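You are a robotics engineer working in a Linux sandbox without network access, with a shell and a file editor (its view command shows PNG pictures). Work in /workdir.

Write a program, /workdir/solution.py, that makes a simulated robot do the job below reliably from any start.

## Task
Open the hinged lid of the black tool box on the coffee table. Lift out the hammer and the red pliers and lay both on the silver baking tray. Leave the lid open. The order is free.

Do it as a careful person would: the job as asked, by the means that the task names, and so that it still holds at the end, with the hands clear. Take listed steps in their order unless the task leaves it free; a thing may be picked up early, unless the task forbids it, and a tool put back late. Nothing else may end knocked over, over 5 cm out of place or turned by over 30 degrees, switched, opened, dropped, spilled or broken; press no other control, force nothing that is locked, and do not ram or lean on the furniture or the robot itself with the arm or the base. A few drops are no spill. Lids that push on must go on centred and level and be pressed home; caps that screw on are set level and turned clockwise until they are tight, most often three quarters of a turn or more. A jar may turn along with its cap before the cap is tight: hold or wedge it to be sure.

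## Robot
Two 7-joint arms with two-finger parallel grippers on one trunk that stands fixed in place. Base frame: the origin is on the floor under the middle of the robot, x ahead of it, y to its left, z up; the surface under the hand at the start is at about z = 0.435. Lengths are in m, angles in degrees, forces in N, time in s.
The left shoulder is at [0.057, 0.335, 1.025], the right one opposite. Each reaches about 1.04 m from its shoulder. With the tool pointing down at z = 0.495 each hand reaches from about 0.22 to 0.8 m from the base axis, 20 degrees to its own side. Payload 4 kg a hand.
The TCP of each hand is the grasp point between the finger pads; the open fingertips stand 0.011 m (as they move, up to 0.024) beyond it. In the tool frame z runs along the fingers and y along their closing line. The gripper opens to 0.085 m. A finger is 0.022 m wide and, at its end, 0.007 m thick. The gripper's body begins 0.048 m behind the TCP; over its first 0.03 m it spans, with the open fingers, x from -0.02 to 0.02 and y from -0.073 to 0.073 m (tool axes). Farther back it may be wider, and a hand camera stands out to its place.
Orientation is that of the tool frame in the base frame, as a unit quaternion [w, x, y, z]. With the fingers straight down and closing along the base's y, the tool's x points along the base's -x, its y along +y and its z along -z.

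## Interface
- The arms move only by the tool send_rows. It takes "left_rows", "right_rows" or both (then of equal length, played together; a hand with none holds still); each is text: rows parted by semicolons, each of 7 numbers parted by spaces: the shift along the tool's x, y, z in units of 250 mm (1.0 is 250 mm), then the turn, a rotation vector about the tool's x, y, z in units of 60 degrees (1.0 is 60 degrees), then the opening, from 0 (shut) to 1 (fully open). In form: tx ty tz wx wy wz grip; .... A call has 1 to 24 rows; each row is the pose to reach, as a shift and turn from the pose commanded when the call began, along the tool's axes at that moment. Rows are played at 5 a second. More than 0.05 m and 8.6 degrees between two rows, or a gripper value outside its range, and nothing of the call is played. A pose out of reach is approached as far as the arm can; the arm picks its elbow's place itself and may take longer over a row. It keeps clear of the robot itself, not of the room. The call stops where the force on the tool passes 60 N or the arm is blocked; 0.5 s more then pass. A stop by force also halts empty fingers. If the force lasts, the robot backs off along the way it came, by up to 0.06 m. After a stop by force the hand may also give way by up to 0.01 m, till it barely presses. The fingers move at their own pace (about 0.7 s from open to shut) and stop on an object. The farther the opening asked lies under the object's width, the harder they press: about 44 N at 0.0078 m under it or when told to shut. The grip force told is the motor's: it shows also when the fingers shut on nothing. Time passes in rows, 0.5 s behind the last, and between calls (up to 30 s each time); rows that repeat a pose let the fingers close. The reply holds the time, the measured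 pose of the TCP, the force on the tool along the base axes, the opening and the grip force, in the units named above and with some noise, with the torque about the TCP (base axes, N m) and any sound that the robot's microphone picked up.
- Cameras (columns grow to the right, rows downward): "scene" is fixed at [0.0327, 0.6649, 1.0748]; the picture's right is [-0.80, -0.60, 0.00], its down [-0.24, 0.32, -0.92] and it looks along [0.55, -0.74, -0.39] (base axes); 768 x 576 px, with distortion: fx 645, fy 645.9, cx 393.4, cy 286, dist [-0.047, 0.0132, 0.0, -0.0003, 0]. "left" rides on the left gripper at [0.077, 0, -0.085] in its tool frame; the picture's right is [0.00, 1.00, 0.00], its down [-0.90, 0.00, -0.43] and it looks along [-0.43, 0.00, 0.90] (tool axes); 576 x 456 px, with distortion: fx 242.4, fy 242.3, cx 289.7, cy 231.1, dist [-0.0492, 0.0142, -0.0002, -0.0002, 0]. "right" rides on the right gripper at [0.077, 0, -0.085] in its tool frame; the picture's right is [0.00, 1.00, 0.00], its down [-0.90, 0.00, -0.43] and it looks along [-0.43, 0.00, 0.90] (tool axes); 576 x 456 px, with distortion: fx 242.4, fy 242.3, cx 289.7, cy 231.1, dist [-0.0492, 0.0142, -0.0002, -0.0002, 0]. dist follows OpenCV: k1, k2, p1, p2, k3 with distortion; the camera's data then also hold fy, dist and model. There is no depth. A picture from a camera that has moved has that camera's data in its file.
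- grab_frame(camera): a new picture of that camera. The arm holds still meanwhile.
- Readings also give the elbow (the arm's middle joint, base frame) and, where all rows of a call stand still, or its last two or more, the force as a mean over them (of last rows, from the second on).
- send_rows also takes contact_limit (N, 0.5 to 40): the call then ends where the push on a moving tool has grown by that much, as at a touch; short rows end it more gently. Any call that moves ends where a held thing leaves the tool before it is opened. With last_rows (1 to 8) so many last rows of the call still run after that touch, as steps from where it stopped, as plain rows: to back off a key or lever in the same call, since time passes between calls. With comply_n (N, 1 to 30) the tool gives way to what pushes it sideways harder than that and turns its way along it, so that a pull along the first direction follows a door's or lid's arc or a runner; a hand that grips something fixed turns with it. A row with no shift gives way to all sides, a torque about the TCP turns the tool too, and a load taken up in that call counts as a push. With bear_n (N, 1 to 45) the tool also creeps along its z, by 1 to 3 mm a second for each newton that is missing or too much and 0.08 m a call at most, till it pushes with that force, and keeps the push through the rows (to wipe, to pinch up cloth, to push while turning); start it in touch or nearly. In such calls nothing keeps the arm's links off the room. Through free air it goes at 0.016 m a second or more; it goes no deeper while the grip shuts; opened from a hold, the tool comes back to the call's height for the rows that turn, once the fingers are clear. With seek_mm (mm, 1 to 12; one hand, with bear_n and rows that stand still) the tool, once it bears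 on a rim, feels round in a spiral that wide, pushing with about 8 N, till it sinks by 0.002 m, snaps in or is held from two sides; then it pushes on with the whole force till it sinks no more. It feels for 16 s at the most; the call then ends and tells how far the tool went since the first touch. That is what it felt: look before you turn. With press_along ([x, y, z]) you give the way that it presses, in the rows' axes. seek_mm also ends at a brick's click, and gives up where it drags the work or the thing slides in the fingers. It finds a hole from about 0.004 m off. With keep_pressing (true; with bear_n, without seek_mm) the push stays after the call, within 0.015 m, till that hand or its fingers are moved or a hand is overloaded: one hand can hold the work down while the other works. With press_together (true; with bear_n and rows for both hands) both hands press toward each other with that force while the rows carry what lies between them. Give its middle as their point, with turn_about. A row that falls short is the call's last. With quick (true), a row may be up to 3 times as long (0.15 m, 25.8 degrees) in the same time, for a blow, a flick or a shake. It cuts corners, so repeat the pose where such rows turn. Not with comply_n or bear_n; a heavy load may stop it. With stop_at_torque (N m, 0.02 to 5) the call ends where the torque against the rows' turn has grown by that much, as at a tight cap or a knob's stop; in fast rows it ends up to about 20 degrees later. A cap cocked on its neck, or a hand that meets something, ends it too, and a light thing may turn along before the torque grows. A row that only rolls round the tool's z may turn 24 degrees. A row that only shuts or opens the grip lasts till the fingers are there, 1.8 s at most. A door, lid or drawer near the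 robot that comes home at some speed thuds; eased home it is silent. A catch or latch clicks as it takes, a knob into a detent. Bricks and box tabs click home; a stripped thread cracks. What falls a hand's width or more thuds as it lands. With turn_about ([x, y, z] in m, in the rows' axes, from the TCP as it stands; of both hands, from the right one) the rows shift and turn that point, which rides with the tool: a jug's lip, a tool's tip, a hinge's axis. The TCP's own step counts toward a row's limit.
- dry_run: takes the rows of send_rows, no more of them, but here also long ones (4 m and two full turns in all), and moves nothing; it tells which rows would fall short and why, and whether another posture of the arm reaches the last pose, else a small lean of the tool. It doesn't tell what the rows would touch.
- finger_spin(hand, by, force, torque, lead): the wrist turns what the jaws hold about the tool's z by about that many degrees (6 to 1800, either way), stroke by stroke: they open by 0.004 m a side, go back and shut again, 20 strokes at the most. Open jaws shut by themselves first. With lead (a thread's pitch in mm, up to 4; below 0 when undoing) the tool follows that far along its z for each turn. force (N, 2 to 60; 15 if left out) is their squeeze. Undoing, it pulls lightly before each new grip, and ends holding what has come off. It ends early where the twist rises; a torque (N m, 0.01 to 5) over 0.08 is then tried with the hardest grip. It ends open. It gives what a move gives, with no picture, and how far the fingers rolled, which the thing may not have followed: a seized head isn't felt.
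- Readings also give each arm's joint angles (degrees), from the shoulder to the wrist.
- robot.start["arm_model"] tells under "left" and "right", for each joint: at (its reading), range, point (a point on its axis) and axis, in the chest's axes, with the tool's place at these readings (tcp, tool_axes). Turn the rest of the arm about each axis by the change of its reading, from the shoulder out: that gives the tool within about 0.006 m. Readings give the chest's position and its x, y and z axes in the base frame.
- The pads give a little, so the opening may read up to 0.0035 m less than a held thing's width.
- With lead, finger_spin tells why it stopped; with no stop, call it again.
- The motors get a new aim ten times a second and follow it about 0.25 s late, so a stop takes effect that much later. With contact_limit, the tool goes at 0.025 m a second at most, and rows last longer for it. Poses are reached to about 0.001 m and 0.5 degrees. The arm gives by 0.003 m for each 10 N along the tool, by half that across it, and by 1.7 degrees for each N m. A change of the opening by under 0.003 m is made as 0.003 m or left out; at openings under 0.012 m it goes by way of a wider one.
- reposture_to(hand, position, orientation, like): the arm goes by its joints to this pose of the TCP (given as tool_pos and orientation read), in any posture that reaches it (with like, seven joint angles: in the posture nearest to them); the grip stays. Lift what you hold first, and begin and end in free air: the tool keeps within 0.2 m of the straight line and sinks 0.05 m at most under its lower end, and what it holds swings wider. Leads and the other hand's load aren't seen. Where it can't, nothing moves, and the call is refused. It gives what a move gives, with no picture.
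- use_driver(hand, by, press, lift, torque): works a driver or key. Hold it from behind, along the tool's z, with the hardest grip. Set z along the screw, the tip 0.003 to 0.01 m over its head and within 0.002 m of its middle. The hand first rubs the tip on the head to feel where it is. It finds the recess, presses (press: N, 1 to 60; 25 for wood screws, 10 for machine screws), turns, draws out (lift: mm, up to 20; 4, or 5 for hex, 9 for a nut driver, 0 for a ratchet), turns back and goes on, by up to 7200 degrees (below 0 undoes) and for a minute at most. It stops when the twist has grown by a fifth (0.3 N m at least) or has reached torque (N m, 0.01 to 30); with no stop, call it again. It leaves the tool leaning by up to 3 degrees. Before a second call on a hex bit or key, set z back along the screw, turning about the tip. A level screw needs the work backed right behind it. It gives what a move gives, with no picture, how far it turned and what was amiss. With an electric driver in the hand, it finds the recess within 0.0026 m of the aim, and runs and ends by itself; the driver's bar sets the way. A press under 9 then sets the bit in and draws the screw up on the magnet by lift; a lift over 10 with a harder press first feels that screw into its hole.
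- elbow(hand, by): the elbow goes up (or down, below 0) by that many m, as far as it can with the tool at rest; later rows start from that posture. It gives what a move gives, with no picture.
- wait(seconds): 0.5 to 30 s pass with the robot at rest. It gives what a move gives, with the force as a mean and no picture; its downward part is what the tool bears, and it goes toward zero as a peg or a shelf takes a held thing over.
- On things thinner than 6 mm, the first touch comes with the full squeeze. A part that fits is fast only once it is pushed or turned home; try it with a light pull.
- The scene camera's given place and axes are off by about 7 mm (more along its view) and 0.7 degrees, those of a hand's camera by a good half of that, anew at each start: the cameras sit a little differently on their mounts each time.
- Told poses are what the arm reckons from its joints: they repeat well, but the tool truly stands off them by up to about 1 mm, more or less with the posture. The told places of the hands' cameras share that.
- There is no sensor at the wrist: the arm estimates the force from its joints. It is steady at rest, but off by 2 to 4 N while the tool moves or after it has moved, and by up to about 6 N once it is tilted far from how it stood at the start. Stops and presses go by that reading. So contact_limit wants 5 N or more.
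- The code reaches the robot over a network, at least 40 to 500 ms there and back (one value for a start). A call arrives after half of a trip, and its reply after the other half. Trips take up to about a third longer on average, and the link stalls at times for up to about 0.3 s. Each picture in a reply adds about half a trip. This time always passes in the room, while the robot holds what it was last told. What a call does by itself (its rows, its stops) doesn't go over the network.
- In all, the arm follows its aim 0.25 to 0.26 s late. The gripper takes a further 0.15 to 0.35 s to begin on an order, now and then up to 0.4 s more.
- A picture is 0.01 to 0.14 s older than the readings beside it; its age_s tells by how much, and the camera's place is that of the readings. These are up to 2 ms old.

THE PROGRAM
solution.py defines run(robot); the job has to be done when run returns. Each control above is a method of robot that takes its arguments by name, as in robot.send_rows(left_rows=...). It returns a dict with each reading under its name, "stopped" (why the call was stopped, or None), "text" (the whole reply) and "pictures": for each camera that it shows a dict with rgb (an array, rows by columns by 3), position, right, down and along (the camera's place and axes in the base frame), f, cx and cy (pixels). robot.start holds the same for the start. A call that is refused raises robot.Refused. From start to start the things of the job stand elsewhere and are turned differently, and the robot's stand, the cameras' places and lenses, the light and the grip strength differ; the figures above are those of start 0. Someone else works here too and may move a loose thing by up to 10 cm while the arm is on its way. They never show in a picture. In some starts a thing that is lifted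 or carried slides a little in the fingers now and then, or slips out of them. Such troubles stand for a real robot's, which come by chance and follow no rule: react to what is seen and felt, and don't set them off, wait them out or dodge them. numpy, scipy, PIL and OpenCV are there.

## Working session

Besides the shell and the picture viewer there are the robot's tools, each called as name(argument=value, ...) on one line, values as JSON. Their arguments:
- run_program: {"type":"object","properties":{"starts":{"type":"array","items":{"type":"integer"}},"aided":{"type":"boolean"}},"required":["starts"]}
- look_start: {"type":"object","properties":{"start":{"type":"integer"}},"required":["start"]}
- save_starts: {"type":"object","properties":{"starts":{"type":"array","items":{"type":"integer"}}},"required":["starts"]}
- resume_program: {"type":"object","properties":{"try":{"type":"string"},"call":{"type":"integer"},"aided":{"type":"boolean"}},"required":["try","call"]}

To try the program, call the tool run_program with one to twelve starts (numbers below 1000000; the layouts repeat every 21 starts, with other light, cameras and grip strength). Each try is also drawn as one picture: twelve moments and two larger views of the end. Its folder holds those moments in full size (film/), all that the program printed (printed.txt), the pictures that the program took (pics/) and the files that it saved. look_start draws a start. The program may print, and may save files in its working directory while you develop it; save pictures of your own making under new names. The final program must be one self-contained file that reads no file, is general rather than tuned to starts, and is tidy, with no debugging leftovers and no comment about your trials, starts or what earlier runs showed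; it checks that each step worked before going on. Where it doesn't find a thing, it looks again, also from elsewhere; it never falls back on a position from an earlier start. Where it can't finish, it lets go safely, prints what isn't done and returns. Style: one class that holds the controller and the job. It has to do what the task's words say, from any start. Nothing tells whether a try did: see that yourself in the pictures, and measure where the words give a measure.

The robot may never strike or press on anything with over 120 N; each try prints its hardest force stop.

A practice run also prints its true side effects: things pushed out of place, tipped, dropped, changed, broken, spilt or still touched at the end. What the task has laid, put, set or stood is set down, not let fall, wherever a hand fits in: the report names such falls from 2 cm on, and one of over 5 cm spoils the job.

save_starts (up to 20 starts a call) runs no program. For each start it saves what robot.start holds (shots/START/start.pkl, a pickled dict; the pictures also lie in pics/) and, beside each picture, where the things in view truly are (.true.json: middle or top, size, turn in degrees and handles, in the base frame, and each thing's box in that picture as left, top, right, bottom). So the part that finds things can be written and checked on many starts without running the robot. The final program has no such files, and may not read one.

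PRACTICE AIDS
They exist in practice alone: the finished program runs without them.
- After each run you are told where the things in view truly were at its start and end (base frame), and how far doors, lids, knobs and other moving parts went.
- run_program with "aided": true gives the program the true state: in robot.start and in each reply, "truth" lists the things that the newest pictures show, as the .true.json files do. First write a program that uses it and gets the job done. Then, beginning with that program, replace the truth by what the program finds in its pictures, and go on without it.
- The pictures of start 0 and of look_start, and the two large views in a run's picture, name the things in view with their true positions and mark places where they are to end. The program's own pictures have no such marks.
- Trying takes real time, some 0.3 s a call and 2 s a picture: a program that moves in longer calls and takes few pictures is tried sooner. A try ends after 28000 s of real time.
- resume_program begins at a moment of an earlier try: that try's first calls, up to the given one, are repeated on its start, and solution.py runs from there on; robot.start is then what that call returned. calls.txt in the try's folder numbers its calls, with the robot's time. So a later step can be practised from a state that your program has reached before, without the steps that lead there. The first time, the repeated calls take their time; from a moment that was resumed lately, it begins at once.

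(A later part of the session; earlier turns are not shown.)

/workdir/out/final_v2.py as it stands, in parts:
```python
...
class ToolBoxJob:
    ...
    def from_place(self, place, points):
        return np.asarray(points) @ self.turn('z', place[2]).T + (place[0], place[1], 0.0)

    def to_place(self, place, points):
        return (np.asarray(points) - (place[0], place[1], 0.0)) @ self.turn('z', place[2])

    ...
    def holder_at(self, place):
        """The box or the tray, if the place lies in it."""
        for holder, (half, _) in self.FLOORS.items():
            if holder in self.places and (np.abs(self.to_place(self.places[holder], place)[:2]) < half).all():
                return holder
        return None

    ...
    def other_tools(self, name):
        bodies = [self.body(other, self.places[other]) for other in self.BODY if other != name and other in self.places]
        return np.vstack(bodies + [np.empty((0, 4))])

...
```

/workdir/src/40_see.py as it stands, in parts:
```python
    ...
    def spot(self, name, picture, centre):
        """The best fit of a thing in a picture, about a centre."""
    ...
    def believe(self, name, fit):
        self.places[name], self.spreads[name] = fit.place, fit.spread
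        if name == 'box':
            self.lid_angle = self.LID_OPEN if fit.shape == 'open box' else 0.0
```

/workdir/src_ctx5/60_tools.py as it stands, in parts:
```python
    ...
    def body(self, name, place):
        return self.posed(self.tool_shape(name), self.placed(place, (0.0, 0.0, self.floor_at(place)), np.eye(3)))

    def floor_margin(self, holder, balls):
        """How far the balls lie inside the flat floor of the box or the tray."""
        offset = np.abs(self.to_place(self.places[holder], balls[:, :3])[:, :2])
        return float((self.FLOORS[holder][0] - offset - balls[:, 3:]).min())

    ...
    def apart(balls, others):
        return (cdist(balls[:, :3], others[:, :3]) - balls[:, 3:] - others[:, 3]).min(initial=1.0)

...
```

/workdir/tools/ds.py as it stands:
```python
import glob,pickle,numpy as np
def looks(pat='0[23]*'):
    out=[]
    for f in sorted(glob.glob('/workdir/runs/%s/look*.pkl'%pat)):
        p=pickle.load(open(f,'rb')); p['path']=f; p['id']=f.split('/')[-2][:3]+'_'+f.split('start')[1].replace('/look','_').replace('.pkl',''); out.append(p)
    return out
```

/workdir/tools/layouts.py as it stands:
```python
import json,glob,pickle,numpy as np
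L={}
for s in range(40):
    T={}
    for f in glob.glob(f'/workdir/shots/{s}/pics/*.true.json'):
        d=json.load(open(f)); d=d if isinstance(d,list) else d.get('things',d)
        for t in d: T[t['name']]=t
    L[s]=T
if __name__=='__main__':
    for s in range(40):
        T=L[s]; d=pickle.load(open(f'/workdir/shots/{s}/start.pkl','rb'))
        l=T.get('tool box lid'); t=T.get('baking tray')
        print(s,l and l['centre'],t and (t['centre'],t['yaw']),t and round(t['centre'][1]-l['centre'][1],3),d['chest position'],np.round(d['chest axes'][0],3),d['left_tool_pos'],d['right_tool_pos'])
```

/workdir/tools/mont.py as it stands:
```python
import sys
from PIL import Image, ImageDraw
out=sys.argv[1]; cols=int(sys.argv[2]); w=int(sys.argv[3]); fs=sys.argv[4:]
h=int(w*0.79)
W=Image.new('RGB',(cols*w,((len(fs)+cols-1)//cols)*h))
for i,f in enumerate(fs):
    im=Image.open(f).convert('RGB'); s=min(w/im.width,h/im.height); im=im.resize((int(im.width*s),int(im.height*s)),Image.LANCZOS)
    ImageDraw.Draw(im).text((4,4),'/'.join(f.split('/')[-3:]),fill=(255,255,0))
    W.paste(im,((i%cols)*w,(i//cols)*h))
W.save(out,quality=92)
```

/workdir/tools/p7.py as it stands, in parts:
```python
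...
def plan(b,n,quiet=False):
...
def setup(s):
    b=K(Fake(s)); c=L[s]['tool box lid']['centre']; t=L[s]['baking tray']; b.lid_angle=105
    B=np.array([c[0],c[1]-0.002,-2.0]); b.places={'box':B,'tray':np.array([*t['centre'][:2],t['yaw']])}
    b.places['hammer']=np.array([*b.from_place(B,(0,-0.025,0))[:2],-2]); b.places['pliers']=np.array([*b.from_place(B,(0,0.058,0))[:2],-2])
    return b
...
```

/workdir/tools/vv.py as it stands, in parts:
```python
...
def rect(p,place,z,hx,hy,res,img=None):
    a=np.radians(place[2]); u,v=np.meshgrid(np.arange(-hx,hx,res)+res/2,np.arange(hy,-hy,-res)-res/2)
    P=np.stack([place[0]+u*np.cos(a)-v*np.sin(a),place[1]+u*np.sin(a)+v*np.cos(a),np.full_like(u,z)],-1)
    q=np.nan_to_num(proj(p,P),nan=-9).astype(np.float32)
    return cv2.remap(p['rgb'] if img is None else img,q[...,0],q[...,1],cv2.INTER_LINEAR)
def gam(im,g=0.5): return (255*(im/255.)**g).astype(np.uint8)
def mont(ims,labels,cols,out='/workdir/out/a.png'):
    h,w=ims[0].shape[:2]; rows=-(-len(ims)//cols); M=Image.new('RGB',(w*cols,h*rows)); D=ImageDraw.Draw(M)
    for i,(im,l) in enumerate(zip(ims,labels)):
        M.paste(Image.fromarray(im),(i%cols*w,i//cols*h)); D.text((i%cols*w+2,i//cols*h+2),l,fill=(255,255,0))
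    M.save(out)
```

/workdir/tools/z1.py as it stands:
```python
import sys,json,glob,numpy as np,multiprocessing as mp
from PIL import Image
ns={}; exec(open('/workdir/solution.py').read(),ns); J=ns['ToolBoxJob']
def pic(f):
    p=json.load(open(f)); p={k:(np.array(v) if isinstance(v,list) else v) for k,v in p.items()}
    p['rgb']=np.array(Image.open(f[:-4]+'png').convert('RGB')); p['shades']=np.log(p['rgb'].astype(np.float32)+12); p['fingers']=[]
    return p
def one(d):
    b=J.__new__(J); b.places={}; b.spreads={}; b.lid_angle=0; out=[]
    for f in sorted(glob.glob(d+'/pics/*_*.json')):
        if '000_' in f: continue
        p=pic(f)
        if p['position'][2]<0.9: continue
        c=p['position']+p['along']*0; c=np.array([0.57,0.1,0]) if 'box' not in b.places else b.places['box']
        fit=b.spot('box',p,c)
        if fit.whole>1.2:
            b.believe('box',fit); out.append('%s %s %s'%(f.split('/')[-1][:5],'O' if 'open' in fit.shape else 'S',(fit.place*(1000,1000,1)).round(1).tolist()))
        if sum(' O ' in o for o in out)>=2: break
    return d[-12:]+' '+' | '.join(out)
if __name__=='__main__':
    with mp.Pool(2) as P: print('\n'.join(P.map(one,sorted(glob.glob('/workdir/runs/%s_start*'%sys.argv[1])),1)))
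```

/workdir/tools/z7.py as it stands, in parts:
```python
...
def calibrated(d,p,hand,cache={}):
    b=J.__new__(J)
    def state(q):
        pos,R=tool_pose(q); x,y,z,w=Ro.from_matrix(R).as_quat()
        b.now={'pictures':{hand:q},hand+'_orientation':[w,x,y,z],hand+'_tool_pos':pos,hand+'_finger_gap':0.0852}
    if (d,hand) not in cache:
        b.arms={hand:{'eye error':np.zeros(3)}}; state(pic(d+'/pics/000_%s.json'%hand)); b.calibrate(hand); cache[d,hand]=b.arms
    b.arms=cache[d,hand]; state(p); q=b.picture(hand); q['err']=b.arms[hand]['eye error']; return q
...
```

View /workdir/out/m.jpg

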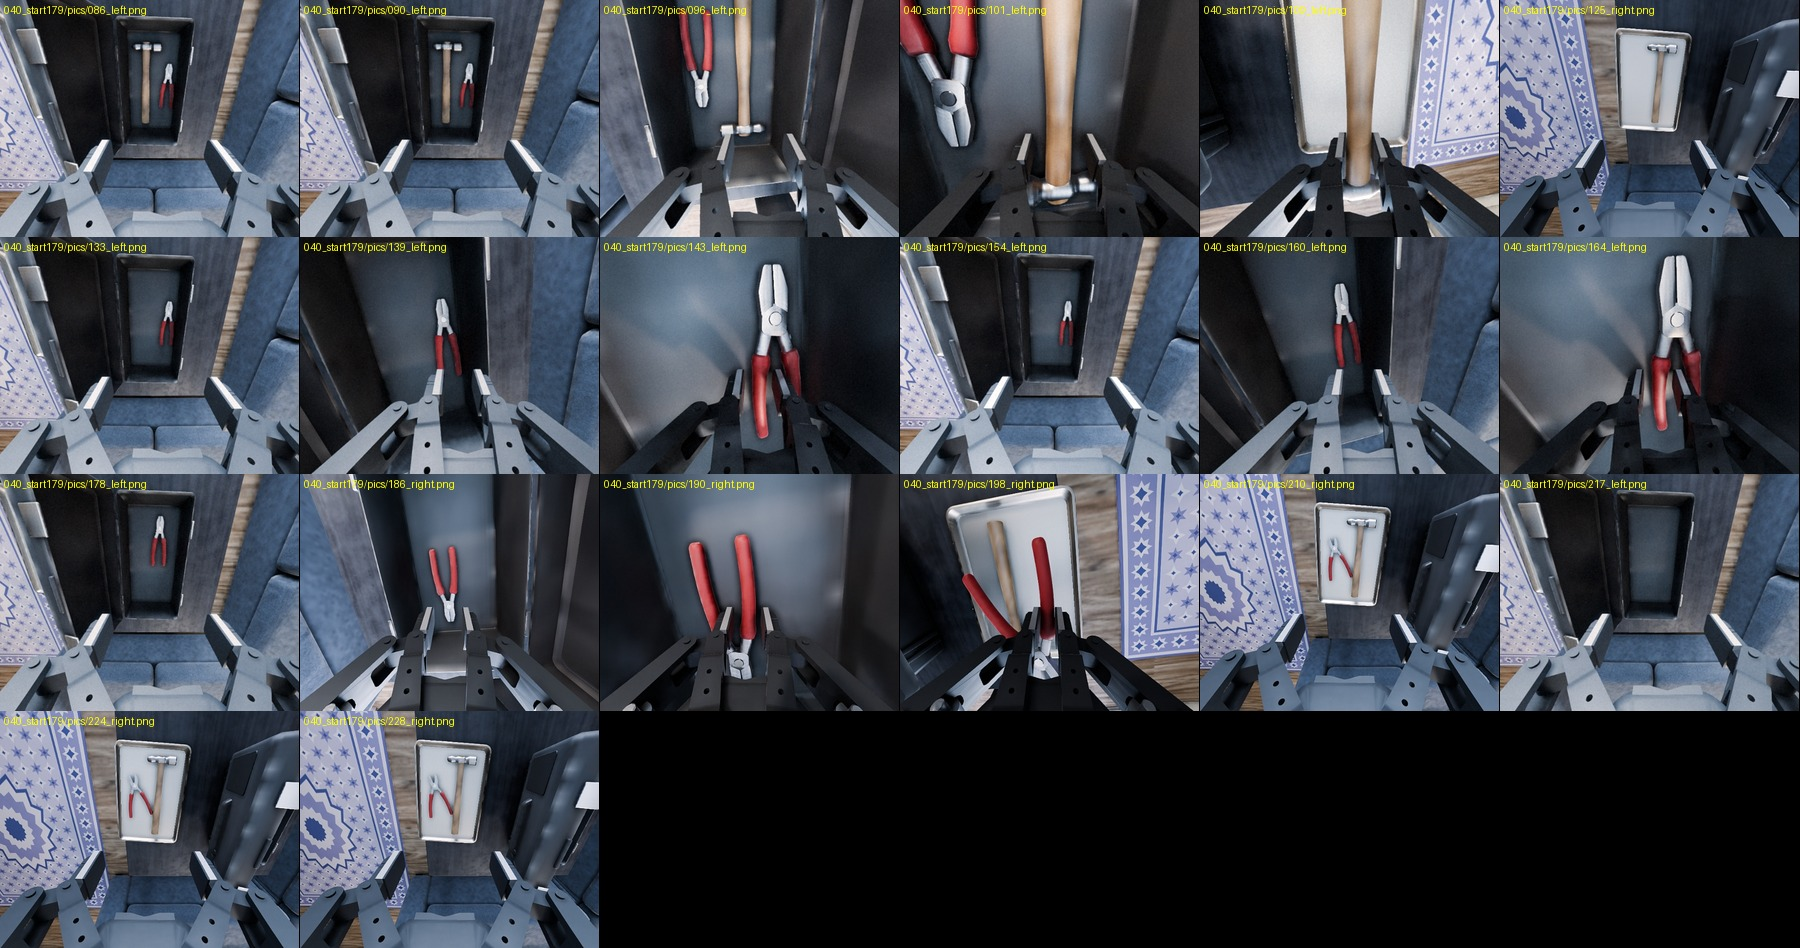

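run_program(starts=[190,191,192,193,194,195,196,197,198], aided=false)

```text
start 190: the program ran to its end; ended at 417 s after 163 calls; force stops 0; side effects: none; picture: runs/041_start190/film.png
truly, at the start (base frame, m): tool box lid middle [0.572, 0.111, 0.602], turned to -0.0 degrees (shut 0.0, open 105.0); baking tray middle [0.384, -0.149, 0.444], turned -2.0 degrees
truly, at the end (base frame, m): tool box lid middle [0.571, -0.068, 0.652], turned to 105.0 degrees (shut 0.0, open 105.0); hammer middle [0.382, -0.194, 0.455], turned 177.0 degrees; baking tray middle [0.384, -0.149, 0.444], turned -2.0 degrees; pliers middle [0.316, -0.077, 0.447], turned 178.0 degrees
truly, parts that move: tool box lid turns from 0 (shut) to 105 (open) degrees: -0 at the start, -0 to 105 on the way, 105 at the end
Done.

start 191: the program ran to its end; ended at 570 s after 202 calls; force stops 0; side effects: none; picture: runs/041_start191/film.png
truly, at the start (base frame, m): tool box lid middle [0.57, 0.065, 0.602], turned to -0.0 degrees (shut 0.0, open 105.0); baking tray middle [0.736, -0.235, 0.444], turned -9.0 degrees
truly, at the end (base frame, m): tool box lid middle [0.565, -0.12, 0.652], turned to 105.0 degrees (shut 0.0, open 105.0); hammer middle [0.72, -0.282, 0.455], turned 171.0 degrees; baking tray middle [0.736, -0.235, 0.444], turned -9.0 degrees; pliers middle [0.696, -0.171, 0.447], turned -177.0 degrees
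truly, parts that move: tool box lid turns from 0 (shut) to 105 (open) degrees: -0 at the start, -0 to 105 on the way, 105 at the end
Done.

start 192: the program ran to its end; ended at 453 s after 167 calls; force stops 0; side effects: none; picture: runs/041_start192/film.png
truly, at the start (base frame, m): tool box lid middle [0.572, 0.111, 0.602], turned to -0.0 degrees (shut 0.0, open 105.0); baking tray middle [0.398, -0.204, 0.444], turned 4.0 degrees
truly, at the end (base frame, m): tool box lid middle [0.567, -0.072, 0.652], turned to 105.0 degrees (shut 0.0, open 105.0); hammer middle [0.394, -0.247, 0.455], turned -175.0 degrees; baking tray middle [0.398, -0.204, 0.444], turned 4.0 degrees; pliers middle [0.391, -0.153, 0.447], turned -175.0 degrees
truly, parts that move: tool box lid turns from 0 (shut) to 105 (open) degrees: -0 at the start, -0 to 105 on the way, 105 at the end
Done.

start 193: the program ran to its end; ended at 448 s after 169 calls; force stops 0; side effects: none; picture: runs/041_start193/film.png
truly, at the start (base frame, m): tool box lid middle [0.694, 0.061, 0.602], turned to -0.0 degrees (shut 0.0, open 105.0); baking tray middle [0.611, -0.248, 0.444], turned -167.0 degrees
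truly, at the end (base frame, m): tool box lid middle [0.696, -0.122, 0.652], turned to 105.0 degrees (shut 0.0, open 105.0); hammer middle [0.624, -0.294, 0.455], turned -168.0 degrees; baking tray middle [0.611, -0.248, 0.444], turned -167.0 degrees; pliers middle [0.572, -0.204, 0.447], turned -167.0 degrees
truly, parts that move: tool box lid turns from 0 (shut) to 105 (open) degrees: -0 at the start, -0 to 105 on the way, 105 at the end
Done.

start 194: the program ran to its end; ended at 503 s after 173 calls; force stops 0; side effects: none; picture: runs/041_start194/film.png
truly, at the start (base frame, m): tool box lid middle [0.672, 0.061, 0.602], turned to -0.0 degrees (shut 0.0, open 105.0); baking tray middle [0.635, -0.267, 0.444], turned 172.0 degrees
truly, at the end (base frame, m): tool box lid middle [0.673, -0.12, 0.652], turned to 105.0 degrees (shut 0.0, open 105.0); hammer middle [0.623, -0.312, 0.455], turned 172.0 degrees; baking tray middle [0.635, -0.267, 0.444], turned 172.0 degrees; pliers middle [0.67, -0.234, 0.447], turned 174.0 degrees
truly, parts that move: tool box lid turns from 0 (shut) to 105 (open) degrees: -0 at the start, -0 to 105 on the way, 105 at the end
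Done.

start 195: the program ran to its end; ended at 530 s after 173 calls; force stops 0; side effects: none; picture: runs/041_start195/film.png
truly, at the start (base frame, m): tool box lid middle [0.645, 0.111, 0.602], turned to -0.0 degrees (shut 0.0, open 105.0); baking tray middle [0.736, -0.205, 0.444], turned -12.0 degrees
truly, at the end (base frame, m): tool box lid middle [0.642, -0.074, 0.652], turned to 105.0 degrees (shut 0.0, open 105.0); hammer middle [0.739, -0.191, 0.455], turned -163.0 degrees; baking tray middle [0.736, -0.205, 0.444], turned -12.0 degrees; pliers middle [0.787, -0.254, 0.447], turned -165.0 degrees
truly, parts that move: tool box lid turns from 0 (shut) to 105 (open) degrees: -0 at the start, -0 to 105 on the way, 105 at the end
Done.

start 196: the program ran to its end; ended at 495 s after 173 calls; force stops 0; side effects: none; picture: runs/041_start196/film.png
truly, at the start (base frame, m): tool box lid middle [0.57, 0.166, 0.602], turned to -0.0 degrees (shut 0.0, open 105.0); baking tray middle [0.497, -0.185, 0.444], turned -72.0 degrees
truly, at the end (base frame, m): tool box lid middle [0.567, -0.008, 0.652], turned to 105.0 degrees (shut 0.0, open 105.0); hammer middle [0.453, -0.201, 0.455], turned -73.0 degrees; baking tray middle [0.497, -0.185, 0.444], turned -72.0 degrees; pliers middle [0.529, -0.175, 0.447], turned -69.0 degrees
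truly, parts that move: tool box lid turns from 0 (shut) to 105 (open) degrees: -0 at the start, -0 to 105 on the way, 105 at the end
Done.

start 197: the program ran to its end; ended at 512 s after 174 calls; force stops 0; side effects: none; picture: runs/041_start197/film.png
truly, at the start (base frame, m): tool box lid middle [0.678, 0.061, 0.602], turned to -0.0 degrees (shut 0.0, open 105.0); baking tray middle [0.584, -0.257, 0.444], turned 3.0 degrees
truly, at the end (base frame, m): tool box lid middle [0.676, -0.114, 0.652], turned to 105.0 degrees (shut 0.0, open 105.0); hammer middle [0.583, -0.283, 0.455], turned -178.0 degrees; baking tray middle [0.584, -0.257, 0.444], turned 3.0 degrees; pliers middle [0.58, -0.196, 0.447], turned -169.0 degrees
truly, parts that move: tool box lid turns from 0 (shut) to 105 (open) degrees: -0 at the start, -0 to 105 on the way, 105 at the end
Done.

start 198: the program ran to its end; ended at 442 s after 165 calls; force stops 0; side effects: none; picture: runs/041_start198/film.png
truly, at the start (base frame, m): tool box lid middle [0.467, 0.111, 0.602], turned to -0.0 degrees (shut 0.0, open 105.0); baking tray middle [0.555, -0.169, 0.444], turned 2.0 degrees
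truly, at the end (base frame, m): tool box lid middle [0.463, -0.064, 0.652], turned to 105.0 degrees (shut 0.0, open 105.0); hammer middle [0.55, -0.211, 0.455], turned -179.0 degrees; baking tray middle [0.555, -0.169, 0.444], turned 2.0 degrees; pliers middle [0.552, -0.128, 0.447], turned -177.0 degrees
truly, parts that move: tool box lid turns from 0 (shut) to 105 (open) degrees: -0 at the start, -0 to 105 on the way, 105 at the end
Done.
```

```bash
cd /workdir/tools; cat > z9.py <<'E'
from z7 import *
from layouts import L
from vv import rect,gam,mont
def one(d):
    f=sorted(glob.glob(d+'/pics/*.json'))[-1]; p=calibrated(d,pic(f),f[:-5].split('_')[-1]); b=J.__new__(J); b.places={}; b.spreads={}; b.lid_angle=0
    t=L[int(d[-3:])%21]['baking tray']; c=np.array([*t['centre'][:2],0.])
    for n in('tray','hammer','pliers'): b.believe(n,b.spot(n,p,c))
    B={n:b.body(n,b.places[n]) for n in b.BODY}
    lab='%s spread %d apart %.0f edge h %.0f p %.0f'%(d[-3:],b.spreads['pliers'],1000*b.apart(*B.values()),*(1000*b.floor_margin('tray',B[n]) for n in B))
    return gam(rect(p,b.places['tray'],0.448,0.21,0.15,0.0012),0.8),lab
if __name__=='__main__':
    with mp.Pool(2) as P: R=P.map(one,sorted(sum((glob.glob('/workdir/runs/%s_start*'%r) for r in sys.argv[1:]),[])))
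    print('\n'.join(r[1] for r in R)); mont([r[0] for r in R],[r[1] for r in R],5)
E
python3 z9.py 040 041; cd ..; for s in $(seq 190 198); do echo $s $(ls runs/041_start$s/pics/*.png | wc -l); done | tr '\n' ';'
```

```text
178 spread 0 apart 30 edge h 13 p 53
179 spread 12 apart 4 edge h 13 p 21
180 spread 12 apart 31 edge h 4 p 4
181 spread 6 apart 11 edge h 10 p 5
182 spread 0 apart 32 edge h 16 p 39
183 spread 0 apart 31 edge h 16 p 36
184 spread 0 apart 32 edge h 7 p 38
185 spread 0 apart 48 edge h 11 p 44
186 spread 0 apart 33 edge h 14 p 50
187 spread 9 apart 20 edge h 6 p 30
188 spread 0 apart 21 edge h 8 p 45
189 spread 9 apart 45 edge h 12 p 5
190 spread 0 apart 43 edge h 16 p 12
191 spread 6 apart 30 edge h 8 p 20
192 spread 0 apart 45 edge h 7 p 41
193 spread 0 apart 32 edge h 12 p 41
194 spread 0 apart 34 edge h 10 p 56
195 spread 12 apart 41 edge h 7 p 19
196 spread 0 apart 45 edge h 13 p 42
197 spread 3 apart 34 edge h 13 p 22
198 spread 0 apart 35 edge h 9 p 51
190 26;191 32;192 26;193 26;194 26;195 26;196 26;197 26;198 26;
```

View /workdir/out/a.png

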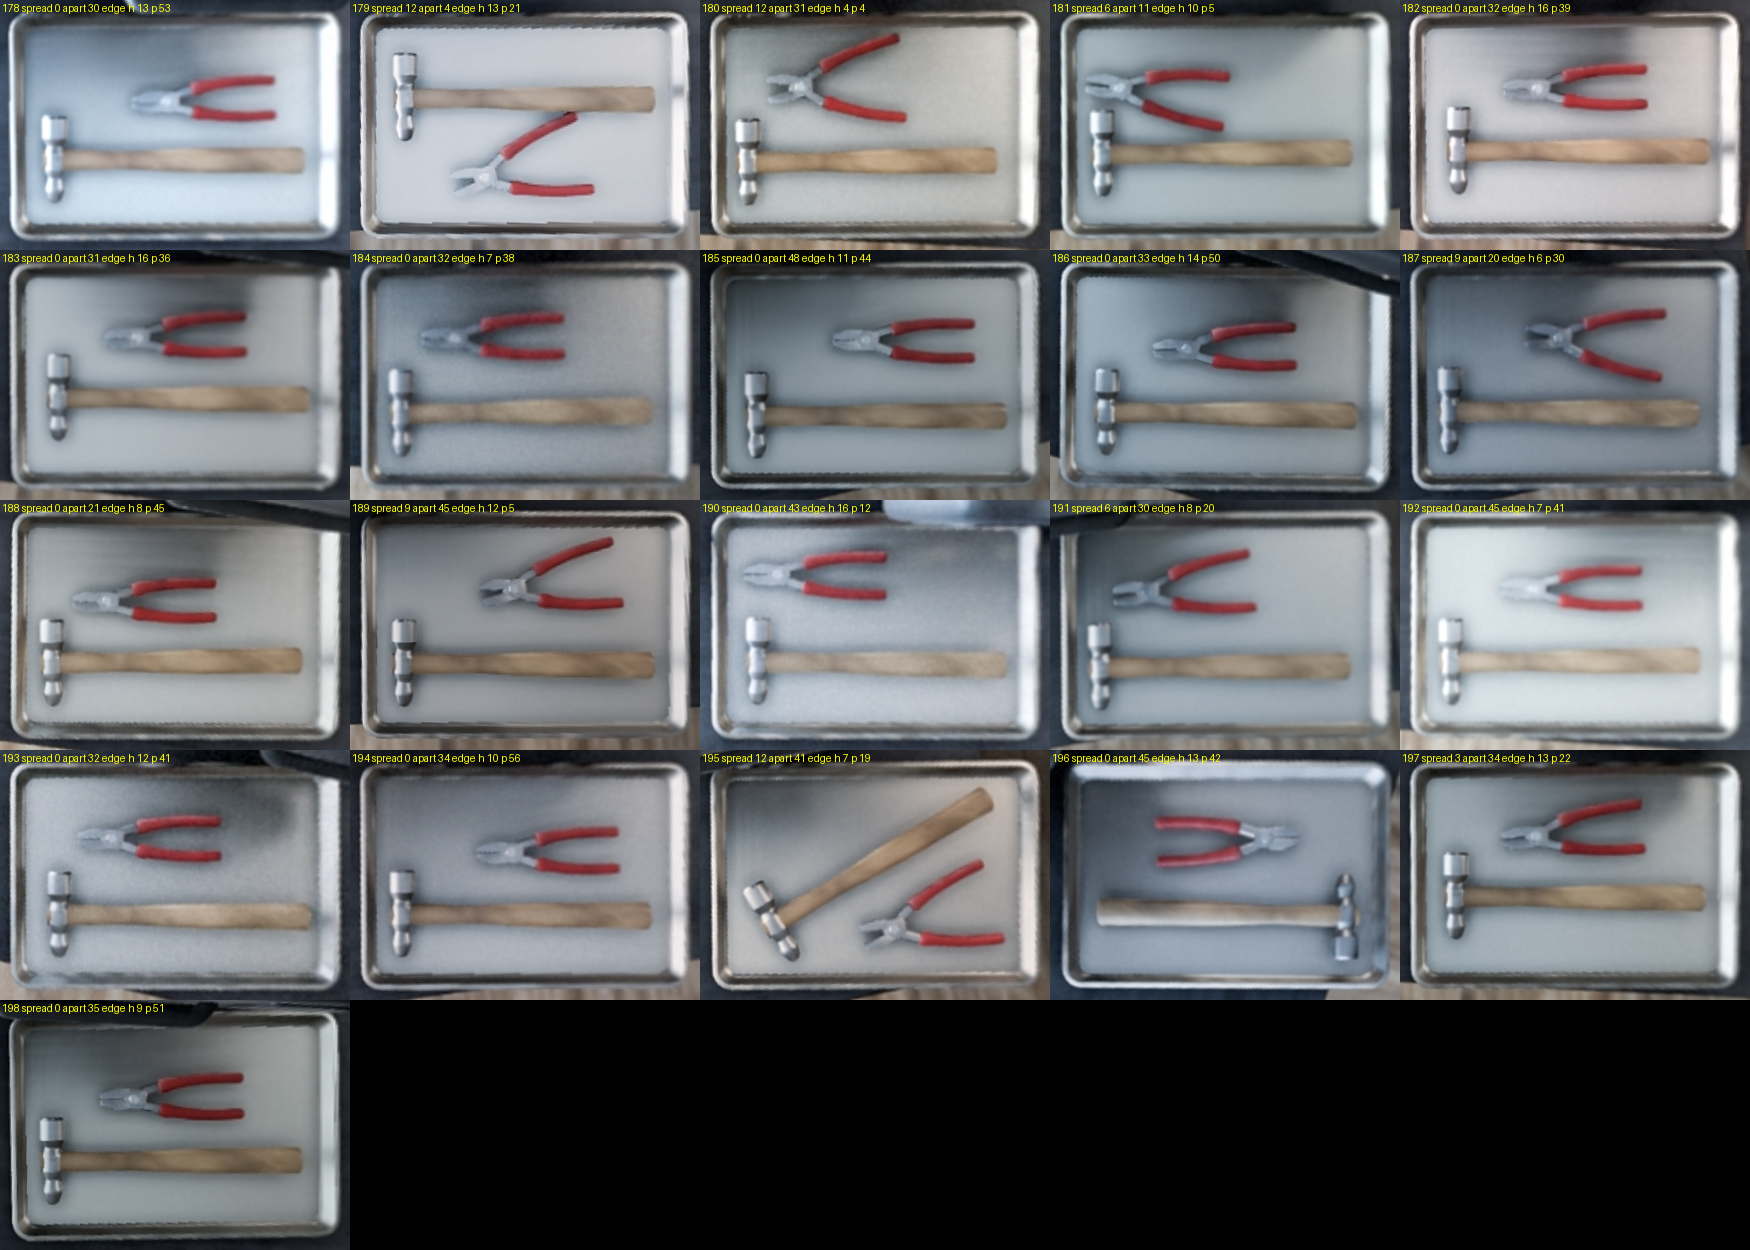

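```bash
cd /workdir; python3 tools/mont.py out/m1.jpg 8 230 $(ls runs/040_start180/pics/*.png | tail -n +11 | head -16) $(ls runs/040_start181/pics/*.png | tail -n +11| head -16); python3 tools/mont.py out/m2.jpg 8 230 $(ls runs/040_start187/pics/*.png | tail -n +6 | head -24) $(ls runs/041_start191/pics/*.png | tail -n +6| head -24)
```

```text
(no output)
```

View /workdir/out/m1.jpg

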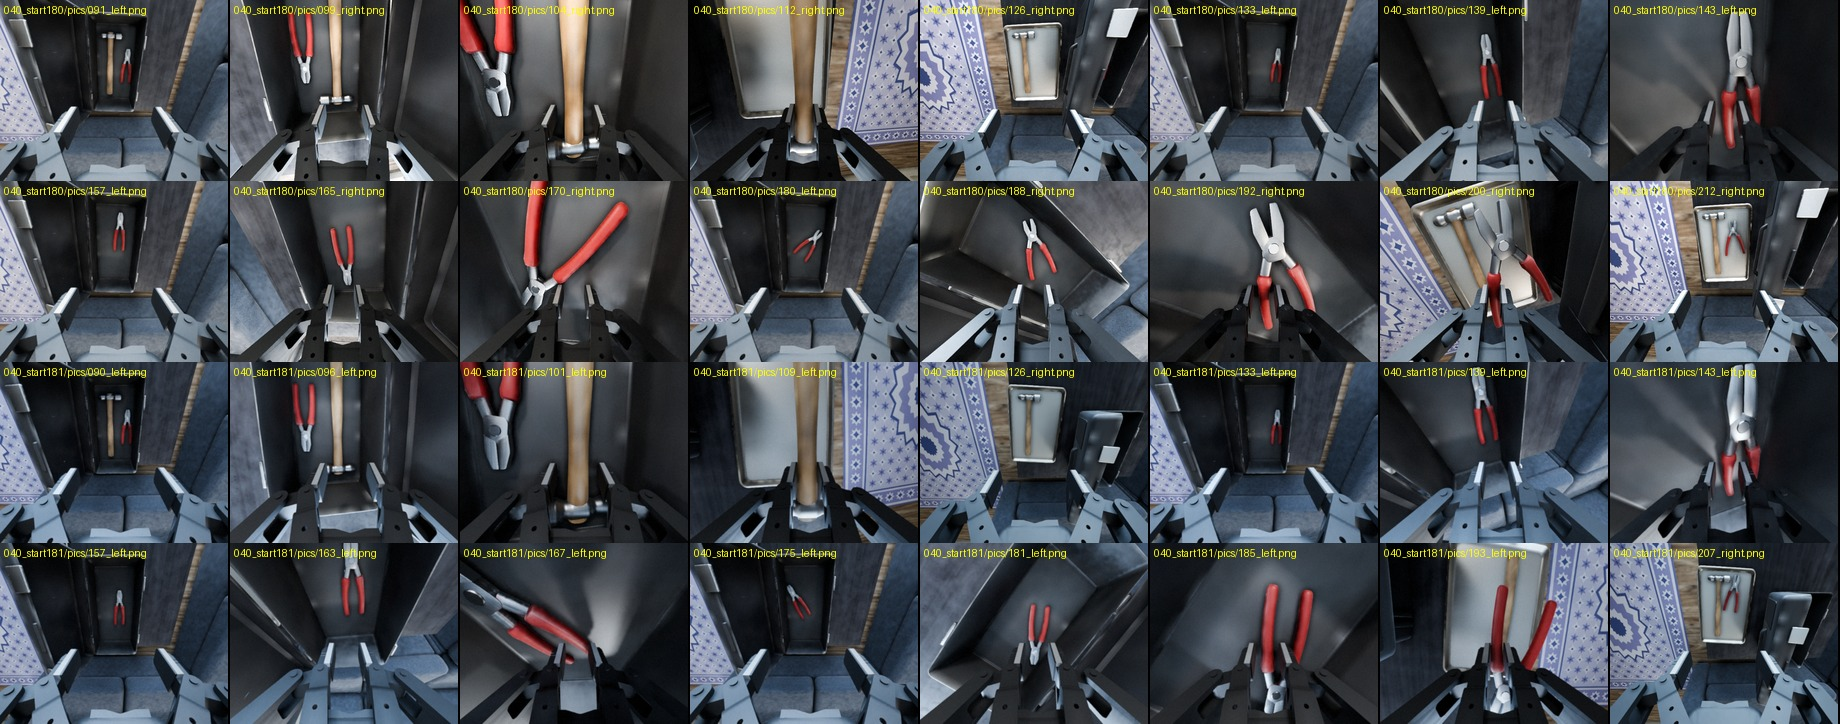

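View /workdir/out/m2.jpg

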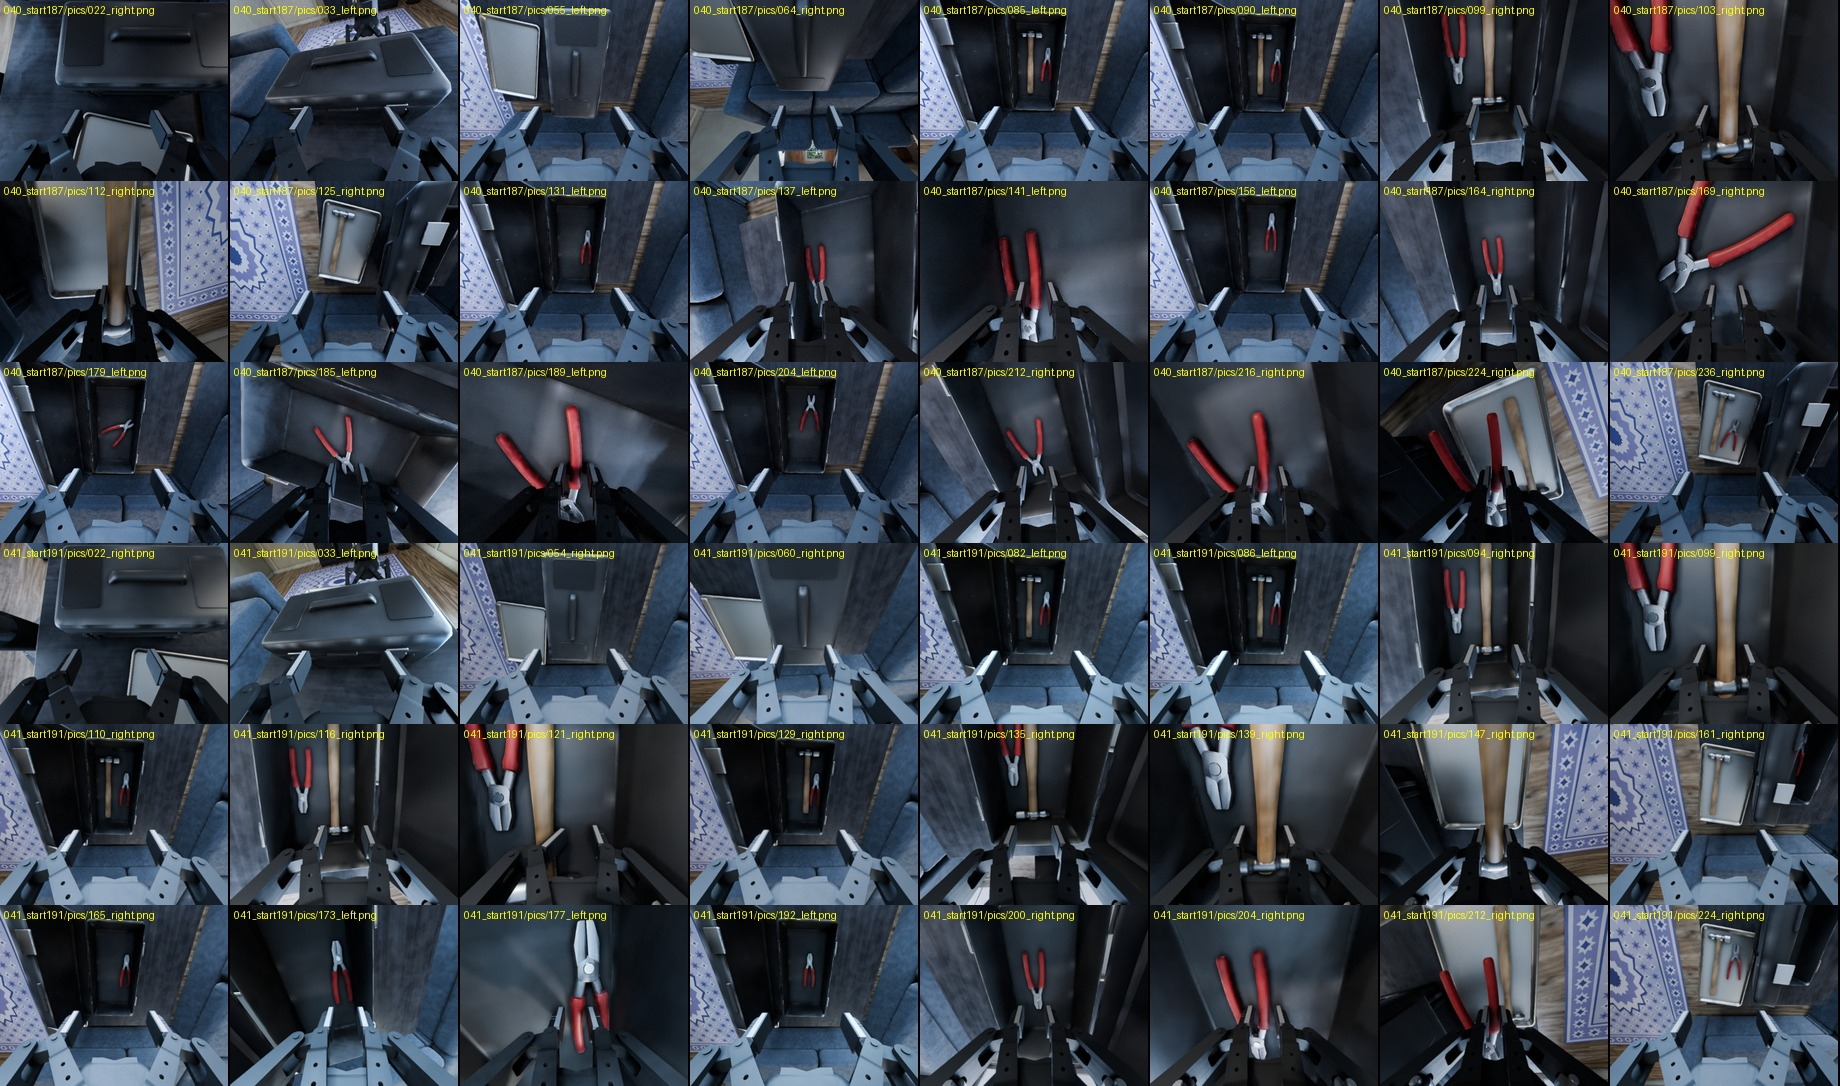

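```bash
cd /workdir; cat tools/p7.py; echo; sed -n 78,96p runs/041_start191/calls.txt | tr '\n' ';'; echo; sed -n 112,130p runs/040_start179/calls.txt | tr '\n' ';'; cat > solution.py <<'E'
def run(robot):
    print(robot.start['text'][:600])
    print([(t['name'], t['centre']) for t in robot.grab_frame(camera='scene')['truth']])
E
```

```text
from off import *
np.set_printoptions(precision=3,suppress=True)
J=build('10_head.py','20_arm.py','30_move.py','40_see.py','50_lid.py','60_tools.py','90_dev.py')
class Stop(Exception): pass
class K(J):
    def set_gap(s,*a): pass
    def rise(s,h): return True
    def make_room(s,*a): pass
    def log(s,*a): s.lg=a
    def reposture(s,h,p,j): s.j=j; return True
    def in_reach(s,*a): return True
    def choose(s,o,load):
        s.o=J.choose(s,o,load); s.n=len(o); return s.o
    def pick(s,*a): raise Stop
def plan(b,n,quiet=False):
    for k in range(3):
        t0=time.time()
        try: b.transfer(n); print('  ',n,'NONE',b.n,round(time.time()-t0,1)); return False
        except Stop: pass
        o=b.o; g=o[3]; w=o[2]; hop=w[-1][0][2]>0.6; put=w[-3] if hop else w[-1]
        b.places[n]=b.held_place(put,g); H=b.holder_at(b.places[n]); body=b.body(n,b.places[n])
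        if not quiet: print('  ',n,H,'hop' if hop else '',b.lg[1],round(float(b.lg[2]),2),[int(q) for q in b.lg[4]],'z',g.pose[1][:,2].round(2),'cam',g.pose[1][0,0].round(),'put',b.to_place(b.places[H],b.places[n]*[1,1,0])[:2],round(b.wrap(b.places[n][2]-b.places[H][2],180)),'edge',round(b.floor_margin(H,body),3),b.n,round(time.time()-t0,1))
        if H=='tray': return True
def setup(s):
    b=K(Fake(s)); c=L[s]['tool box lid']['centre']; t=L[s]['baking tray']; b.lid_angle=105
    B=np.array([c[0],c[1]-0.002,-2.0]); b.places={'box':B,'tray':np.array([*t['centre'][:2],t['yaw']])}
    b.places['hammer']=np.array([*b.from_place(B,(0,-0.025,0))[:2],-2]); b.places['pliers']=np.array([*b.from_place(B,(0,0.058,0))[:2],-2])
    return b
if __name__=='__main__':
  for s in [int(a) for a in sys.argv[1:]] or range(21):
    b=setup(s); print(s,b.places['box'],b.places['tray'])
    for n in ('hammer','pliers'): plan(b,n)

78 209.9 s grab_frame;79 212.1 s send_rows;80 214.2 s send_rows;81 215.7 s send_rows;82 217.0 s send_rows;83 220.1 s send_rows;84 231.6 s reposture_to;85 231.8 s dry_run;86 233.4 s send_rows;87 233.6 s grab_frame;88 250.1 s reposture_to;89 250.3 s dry_run;90 251.7 s send_rows;91 253.8 s send_rows;92 254.0 s grab_frame;93 259.7 s send_rows;94 262.0 s send_rows;95 264.3 s send_rows;96 264.5 s grab_frame;
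112 368.7 s send_rows;113 369.1 s grab_frame;114 370.9 s send_rows;115 371.5 s dry_run;116 373.7 s send_rows;117 375.3 s send_rows;118 376.9 s send_rows;119 380.5 s send_rows;120 382.8 s reposture_to;121 383.2 s dry_run;122 385.2 s send_rows;123 385.6 s grab_frame;124 397.8 s reposture_to;125 398.2 s dry_run;126 400.0 s send_rows;127 402.3 s send_rows;128 402.7 s grab_frame;129 408.7 s send_rows;130 411.3 s send_rows;
```

resume_program(try="041_start191", call=80, aided=true)

```text
start 191: the program ran to its end; ended at 215 s after 1 calls; force stops 0; side effects: none; picture: runs/042_start191/film.png
truly, at the start (base frame, m): tool box lid middle [0.57, 0.065, 0.602], turned to -0.0 degrees (shut 0.0, open 105.0); baking tray middle [0.736, -0.235, 0.444], turned -9.0 degrees
truly, at the end (base frame, m): tool box lid middle [0.565, -0.12, 0.652], turned to 105.0 degrees (shut 0.0, open 105.0); hammer middle [0.569, 0.026, 0.455], turned 178.0 degrees; baking tray middle [0.736, -0.235, 0.444], turned -9.0 degrees; pliers middle [0.573, 0.122, 0.447], turned 178.0 degrees; tool box middle [0.571, 0.055, 0.496], turned 178.0 degrees
truly, parts that move: tool box lid turns from 0 (shut) to 105 (open) degrees: -0 at the start, -0 to 105 on the way, 105 at the end
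clock: 214.2
left_tool_pos: [0.4201, 0.5202, 0.9601]
left_orientation: [-0.002, 0.001, 1.0, 0.001]
left_force: [0.5, 0.3, 1.0]
left_ft_torque: [0.06, 0.24, 0.13]
left_finger_gap: 0.0851
left_gripper_force: 0.1
left_joint angles: [-72.8, 37.9, -73.3, 99.3, -141.8, -72.6, -9.6]
left_elbow: [0.125, 0.5749, 1.361]
right_tool_pos: [0.4728, 0.0358, 0.4969]
right_orientation: [0.07, 0.987, -0.009, 0.146]
right_force: [-0.3, 3.5, -1.7]
right_ft_torque: [-0.57, -0.09, -0.23]
right_finger_gap: 0.0
right_gripper_force: 22.6
right_joint angles: [46.3, 82.3, -8.9, 78.4, 64.7, 29.7, -108.3]
right_elbow: [0.
[('tool box lid', [0.565, -0.12, 0.652]), ('hammer', [0.569, 0.026, 0.455]), ('baking tray', [0.736, -0.235, 0.444]), ('tool box', [0.571, 0.055, 0.496])]
```

resume_program(try="040_start179", call=116, aided=true)

```text
start 179: the program ran to its end; ended at 375 s after 1 calls; force stops 0; side effects: none; picture: runs/043_start179/film.png
truly, at the start (base frame, m): tool box lid middle [0.57, 0.161, 0.602], turned to -0.0 degrees (shut 0.0, open 105.0); baking tray middle [0.525, -0.232, 0.444], turned 177.0 degrees
truly, at the end (base frame, m): tool box lid middle [0.567, -0.019, 0.652], turned to 105.0 degrees (shut 0.0, open 105.0); hammer middle [0.525, -0.2, 0.455], turned 176.0 degrees; baking tray middle [0.525, -0.232, 0.444], turned 177.0 degrees; tool box middle [0.572, 0.156, 0.496], turned 178.0 degrees
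truly, parts that move: tool box lid turns from 0 (shut) to 105 (open) degrees: -0 at the start, -0 to 105 on the way, 105 at the end
clock: 373.7
left_tool_pos: [0.5835, 0.1916, 0.5004]
left_orientation: [-0.071, 0.07, 0.989, 0.108]
left_force: [0.6, -0.6, -0.6]
left_ft_torque: [0.01, 0.18, -0.07]
left_finger_gap: 0.0
left_gripper_force: 24.7
left_joint angles: [10.8, 87.9, -21.4, 59.0, 42.0, 52.9, 142.9]
left_elbow: [0.4737, 0.2571, 1.0422]
right_tool_pos: [0.4197, -0.5201, 0.9599]
right_orientation: [0.002, 0.0, 1.0, -0.001]
right_force: [-0.9, 1.0, -1.4]
right_ft_torque: [-0.29, -0.26, -0.17]
right_finger_gap: 0.0852
right_gripper_force: 0.0
right_joint angles: [-73.2, 37.5, -73.3, 99.7, -142.1, -71.9, -9.4]
right_elbow:
[('tool box lid', [0.567, -0.019, 0.652]), ('hammer', [0.525, -0.2, 0.455]), ('baking tray', [0.525, -0.232, 0.444]), ('tool box', [0.572, 0.156, 0.496])]
```

```bash
cd /workdir; cp out/final_v2.py solution.py; cd tools; cat > z10.py <<'E'
from p7 import *
import multiprocessing as mp, io, contextlib
def one(a):
    s,k=a; rng=np.random.default_rng(1000*s+k); b=setup(s); b.spreads={'hammer':0,'pliers':0}; B=b.places['box']
    case=('hammer','pliers','pliers alone')[k%3]; n=case.split()[0]
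    with contextlib.redirect_stdout(io.StringIO()):
        if case=='pliers alone':
            plan(b,'hammer',True)
            if rng.random()<0.7: b.places['pliers']=np.array([*b.from_place(B,(rng.choice([-0.065,0,0.065]),0.0,0))[:2],-2])
        base=b.places[n].copy()
        while True:
            r,t=0.1*rng.random()**0.5,rng.uniform(0,6.283); pl=base+(r*np.cos(t),r*np.sin(t),rng.uniform(-50,50))
            if n=='pliers': b.spreads[n]=int(rng.choice([0,0,3,9,12]))
            q=b.to_place(B,b.body(n,pl)[:,:3]); rad=b.body(n,pl)[:,3:]
            if ((np.array([0.19,0.092])-np.abs(q[:,:2])-rad).min()>0) and b.apart(b.body(n,pl),b.other_tools(n))>0: break
        b.places[n]=pl; at=(b.to_place(B,pl*[1,1,0])[:2]*1000).round().tolist(),round(pl[2]-B[2]),b.spreads[n]
        left=[m for m in('hammer','pliers') if b.holder_at(b.places[m])=='box']
        for _ in range(2): left=[m for m in left if not plan(b,m,True)]
    return s,case,at,left
if __name__=='__main__':
    with mp.Pool(2) as P: R=P.map(one,[(s,k) for s in range(21) for k in range(int(sys.argv[1]))],1)
    for c in('hammer','pliers','pliers alone'):
        bad=[r for r in R if r[1]==c and r[3]]; print(c,len(bad),'of',len(R)//3)
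        for r in bad: print('   ',r)
E
(time python3 z10.py 6) > ../out/z10.txt 2>&1; cat ../out/z10.txt
```

```text
hammer 1 of 42
    (4, 'hammer', ([6.0, -12.0], -18, 0), ['hammer', 'pliers'])
pliers 3 of 42
    (2, 'pliers', ([83.0, 27.0], 13, 9), ['pliers'])
    (13, 'pliers', ([30.0, 45.0], -1, 9), ['pliers'])
    (20, 'pliers', ([-26.0, 26.0], 13, 0), ['hammer'])
pliers alone 3 of 42
    (13, 'pliers alone', ([91.0, -29.0], -9, 9), ['pliers'])
    (13, 'pliers alone', ([72.0, -3.0], -4, 9), ['pliers'])
    (15, 'pliers alone', ([100.0, -7.0], -37, 12), ['pliers'])

real	6m31.728s
user	12m54.092s
sys	0m0.291s
```

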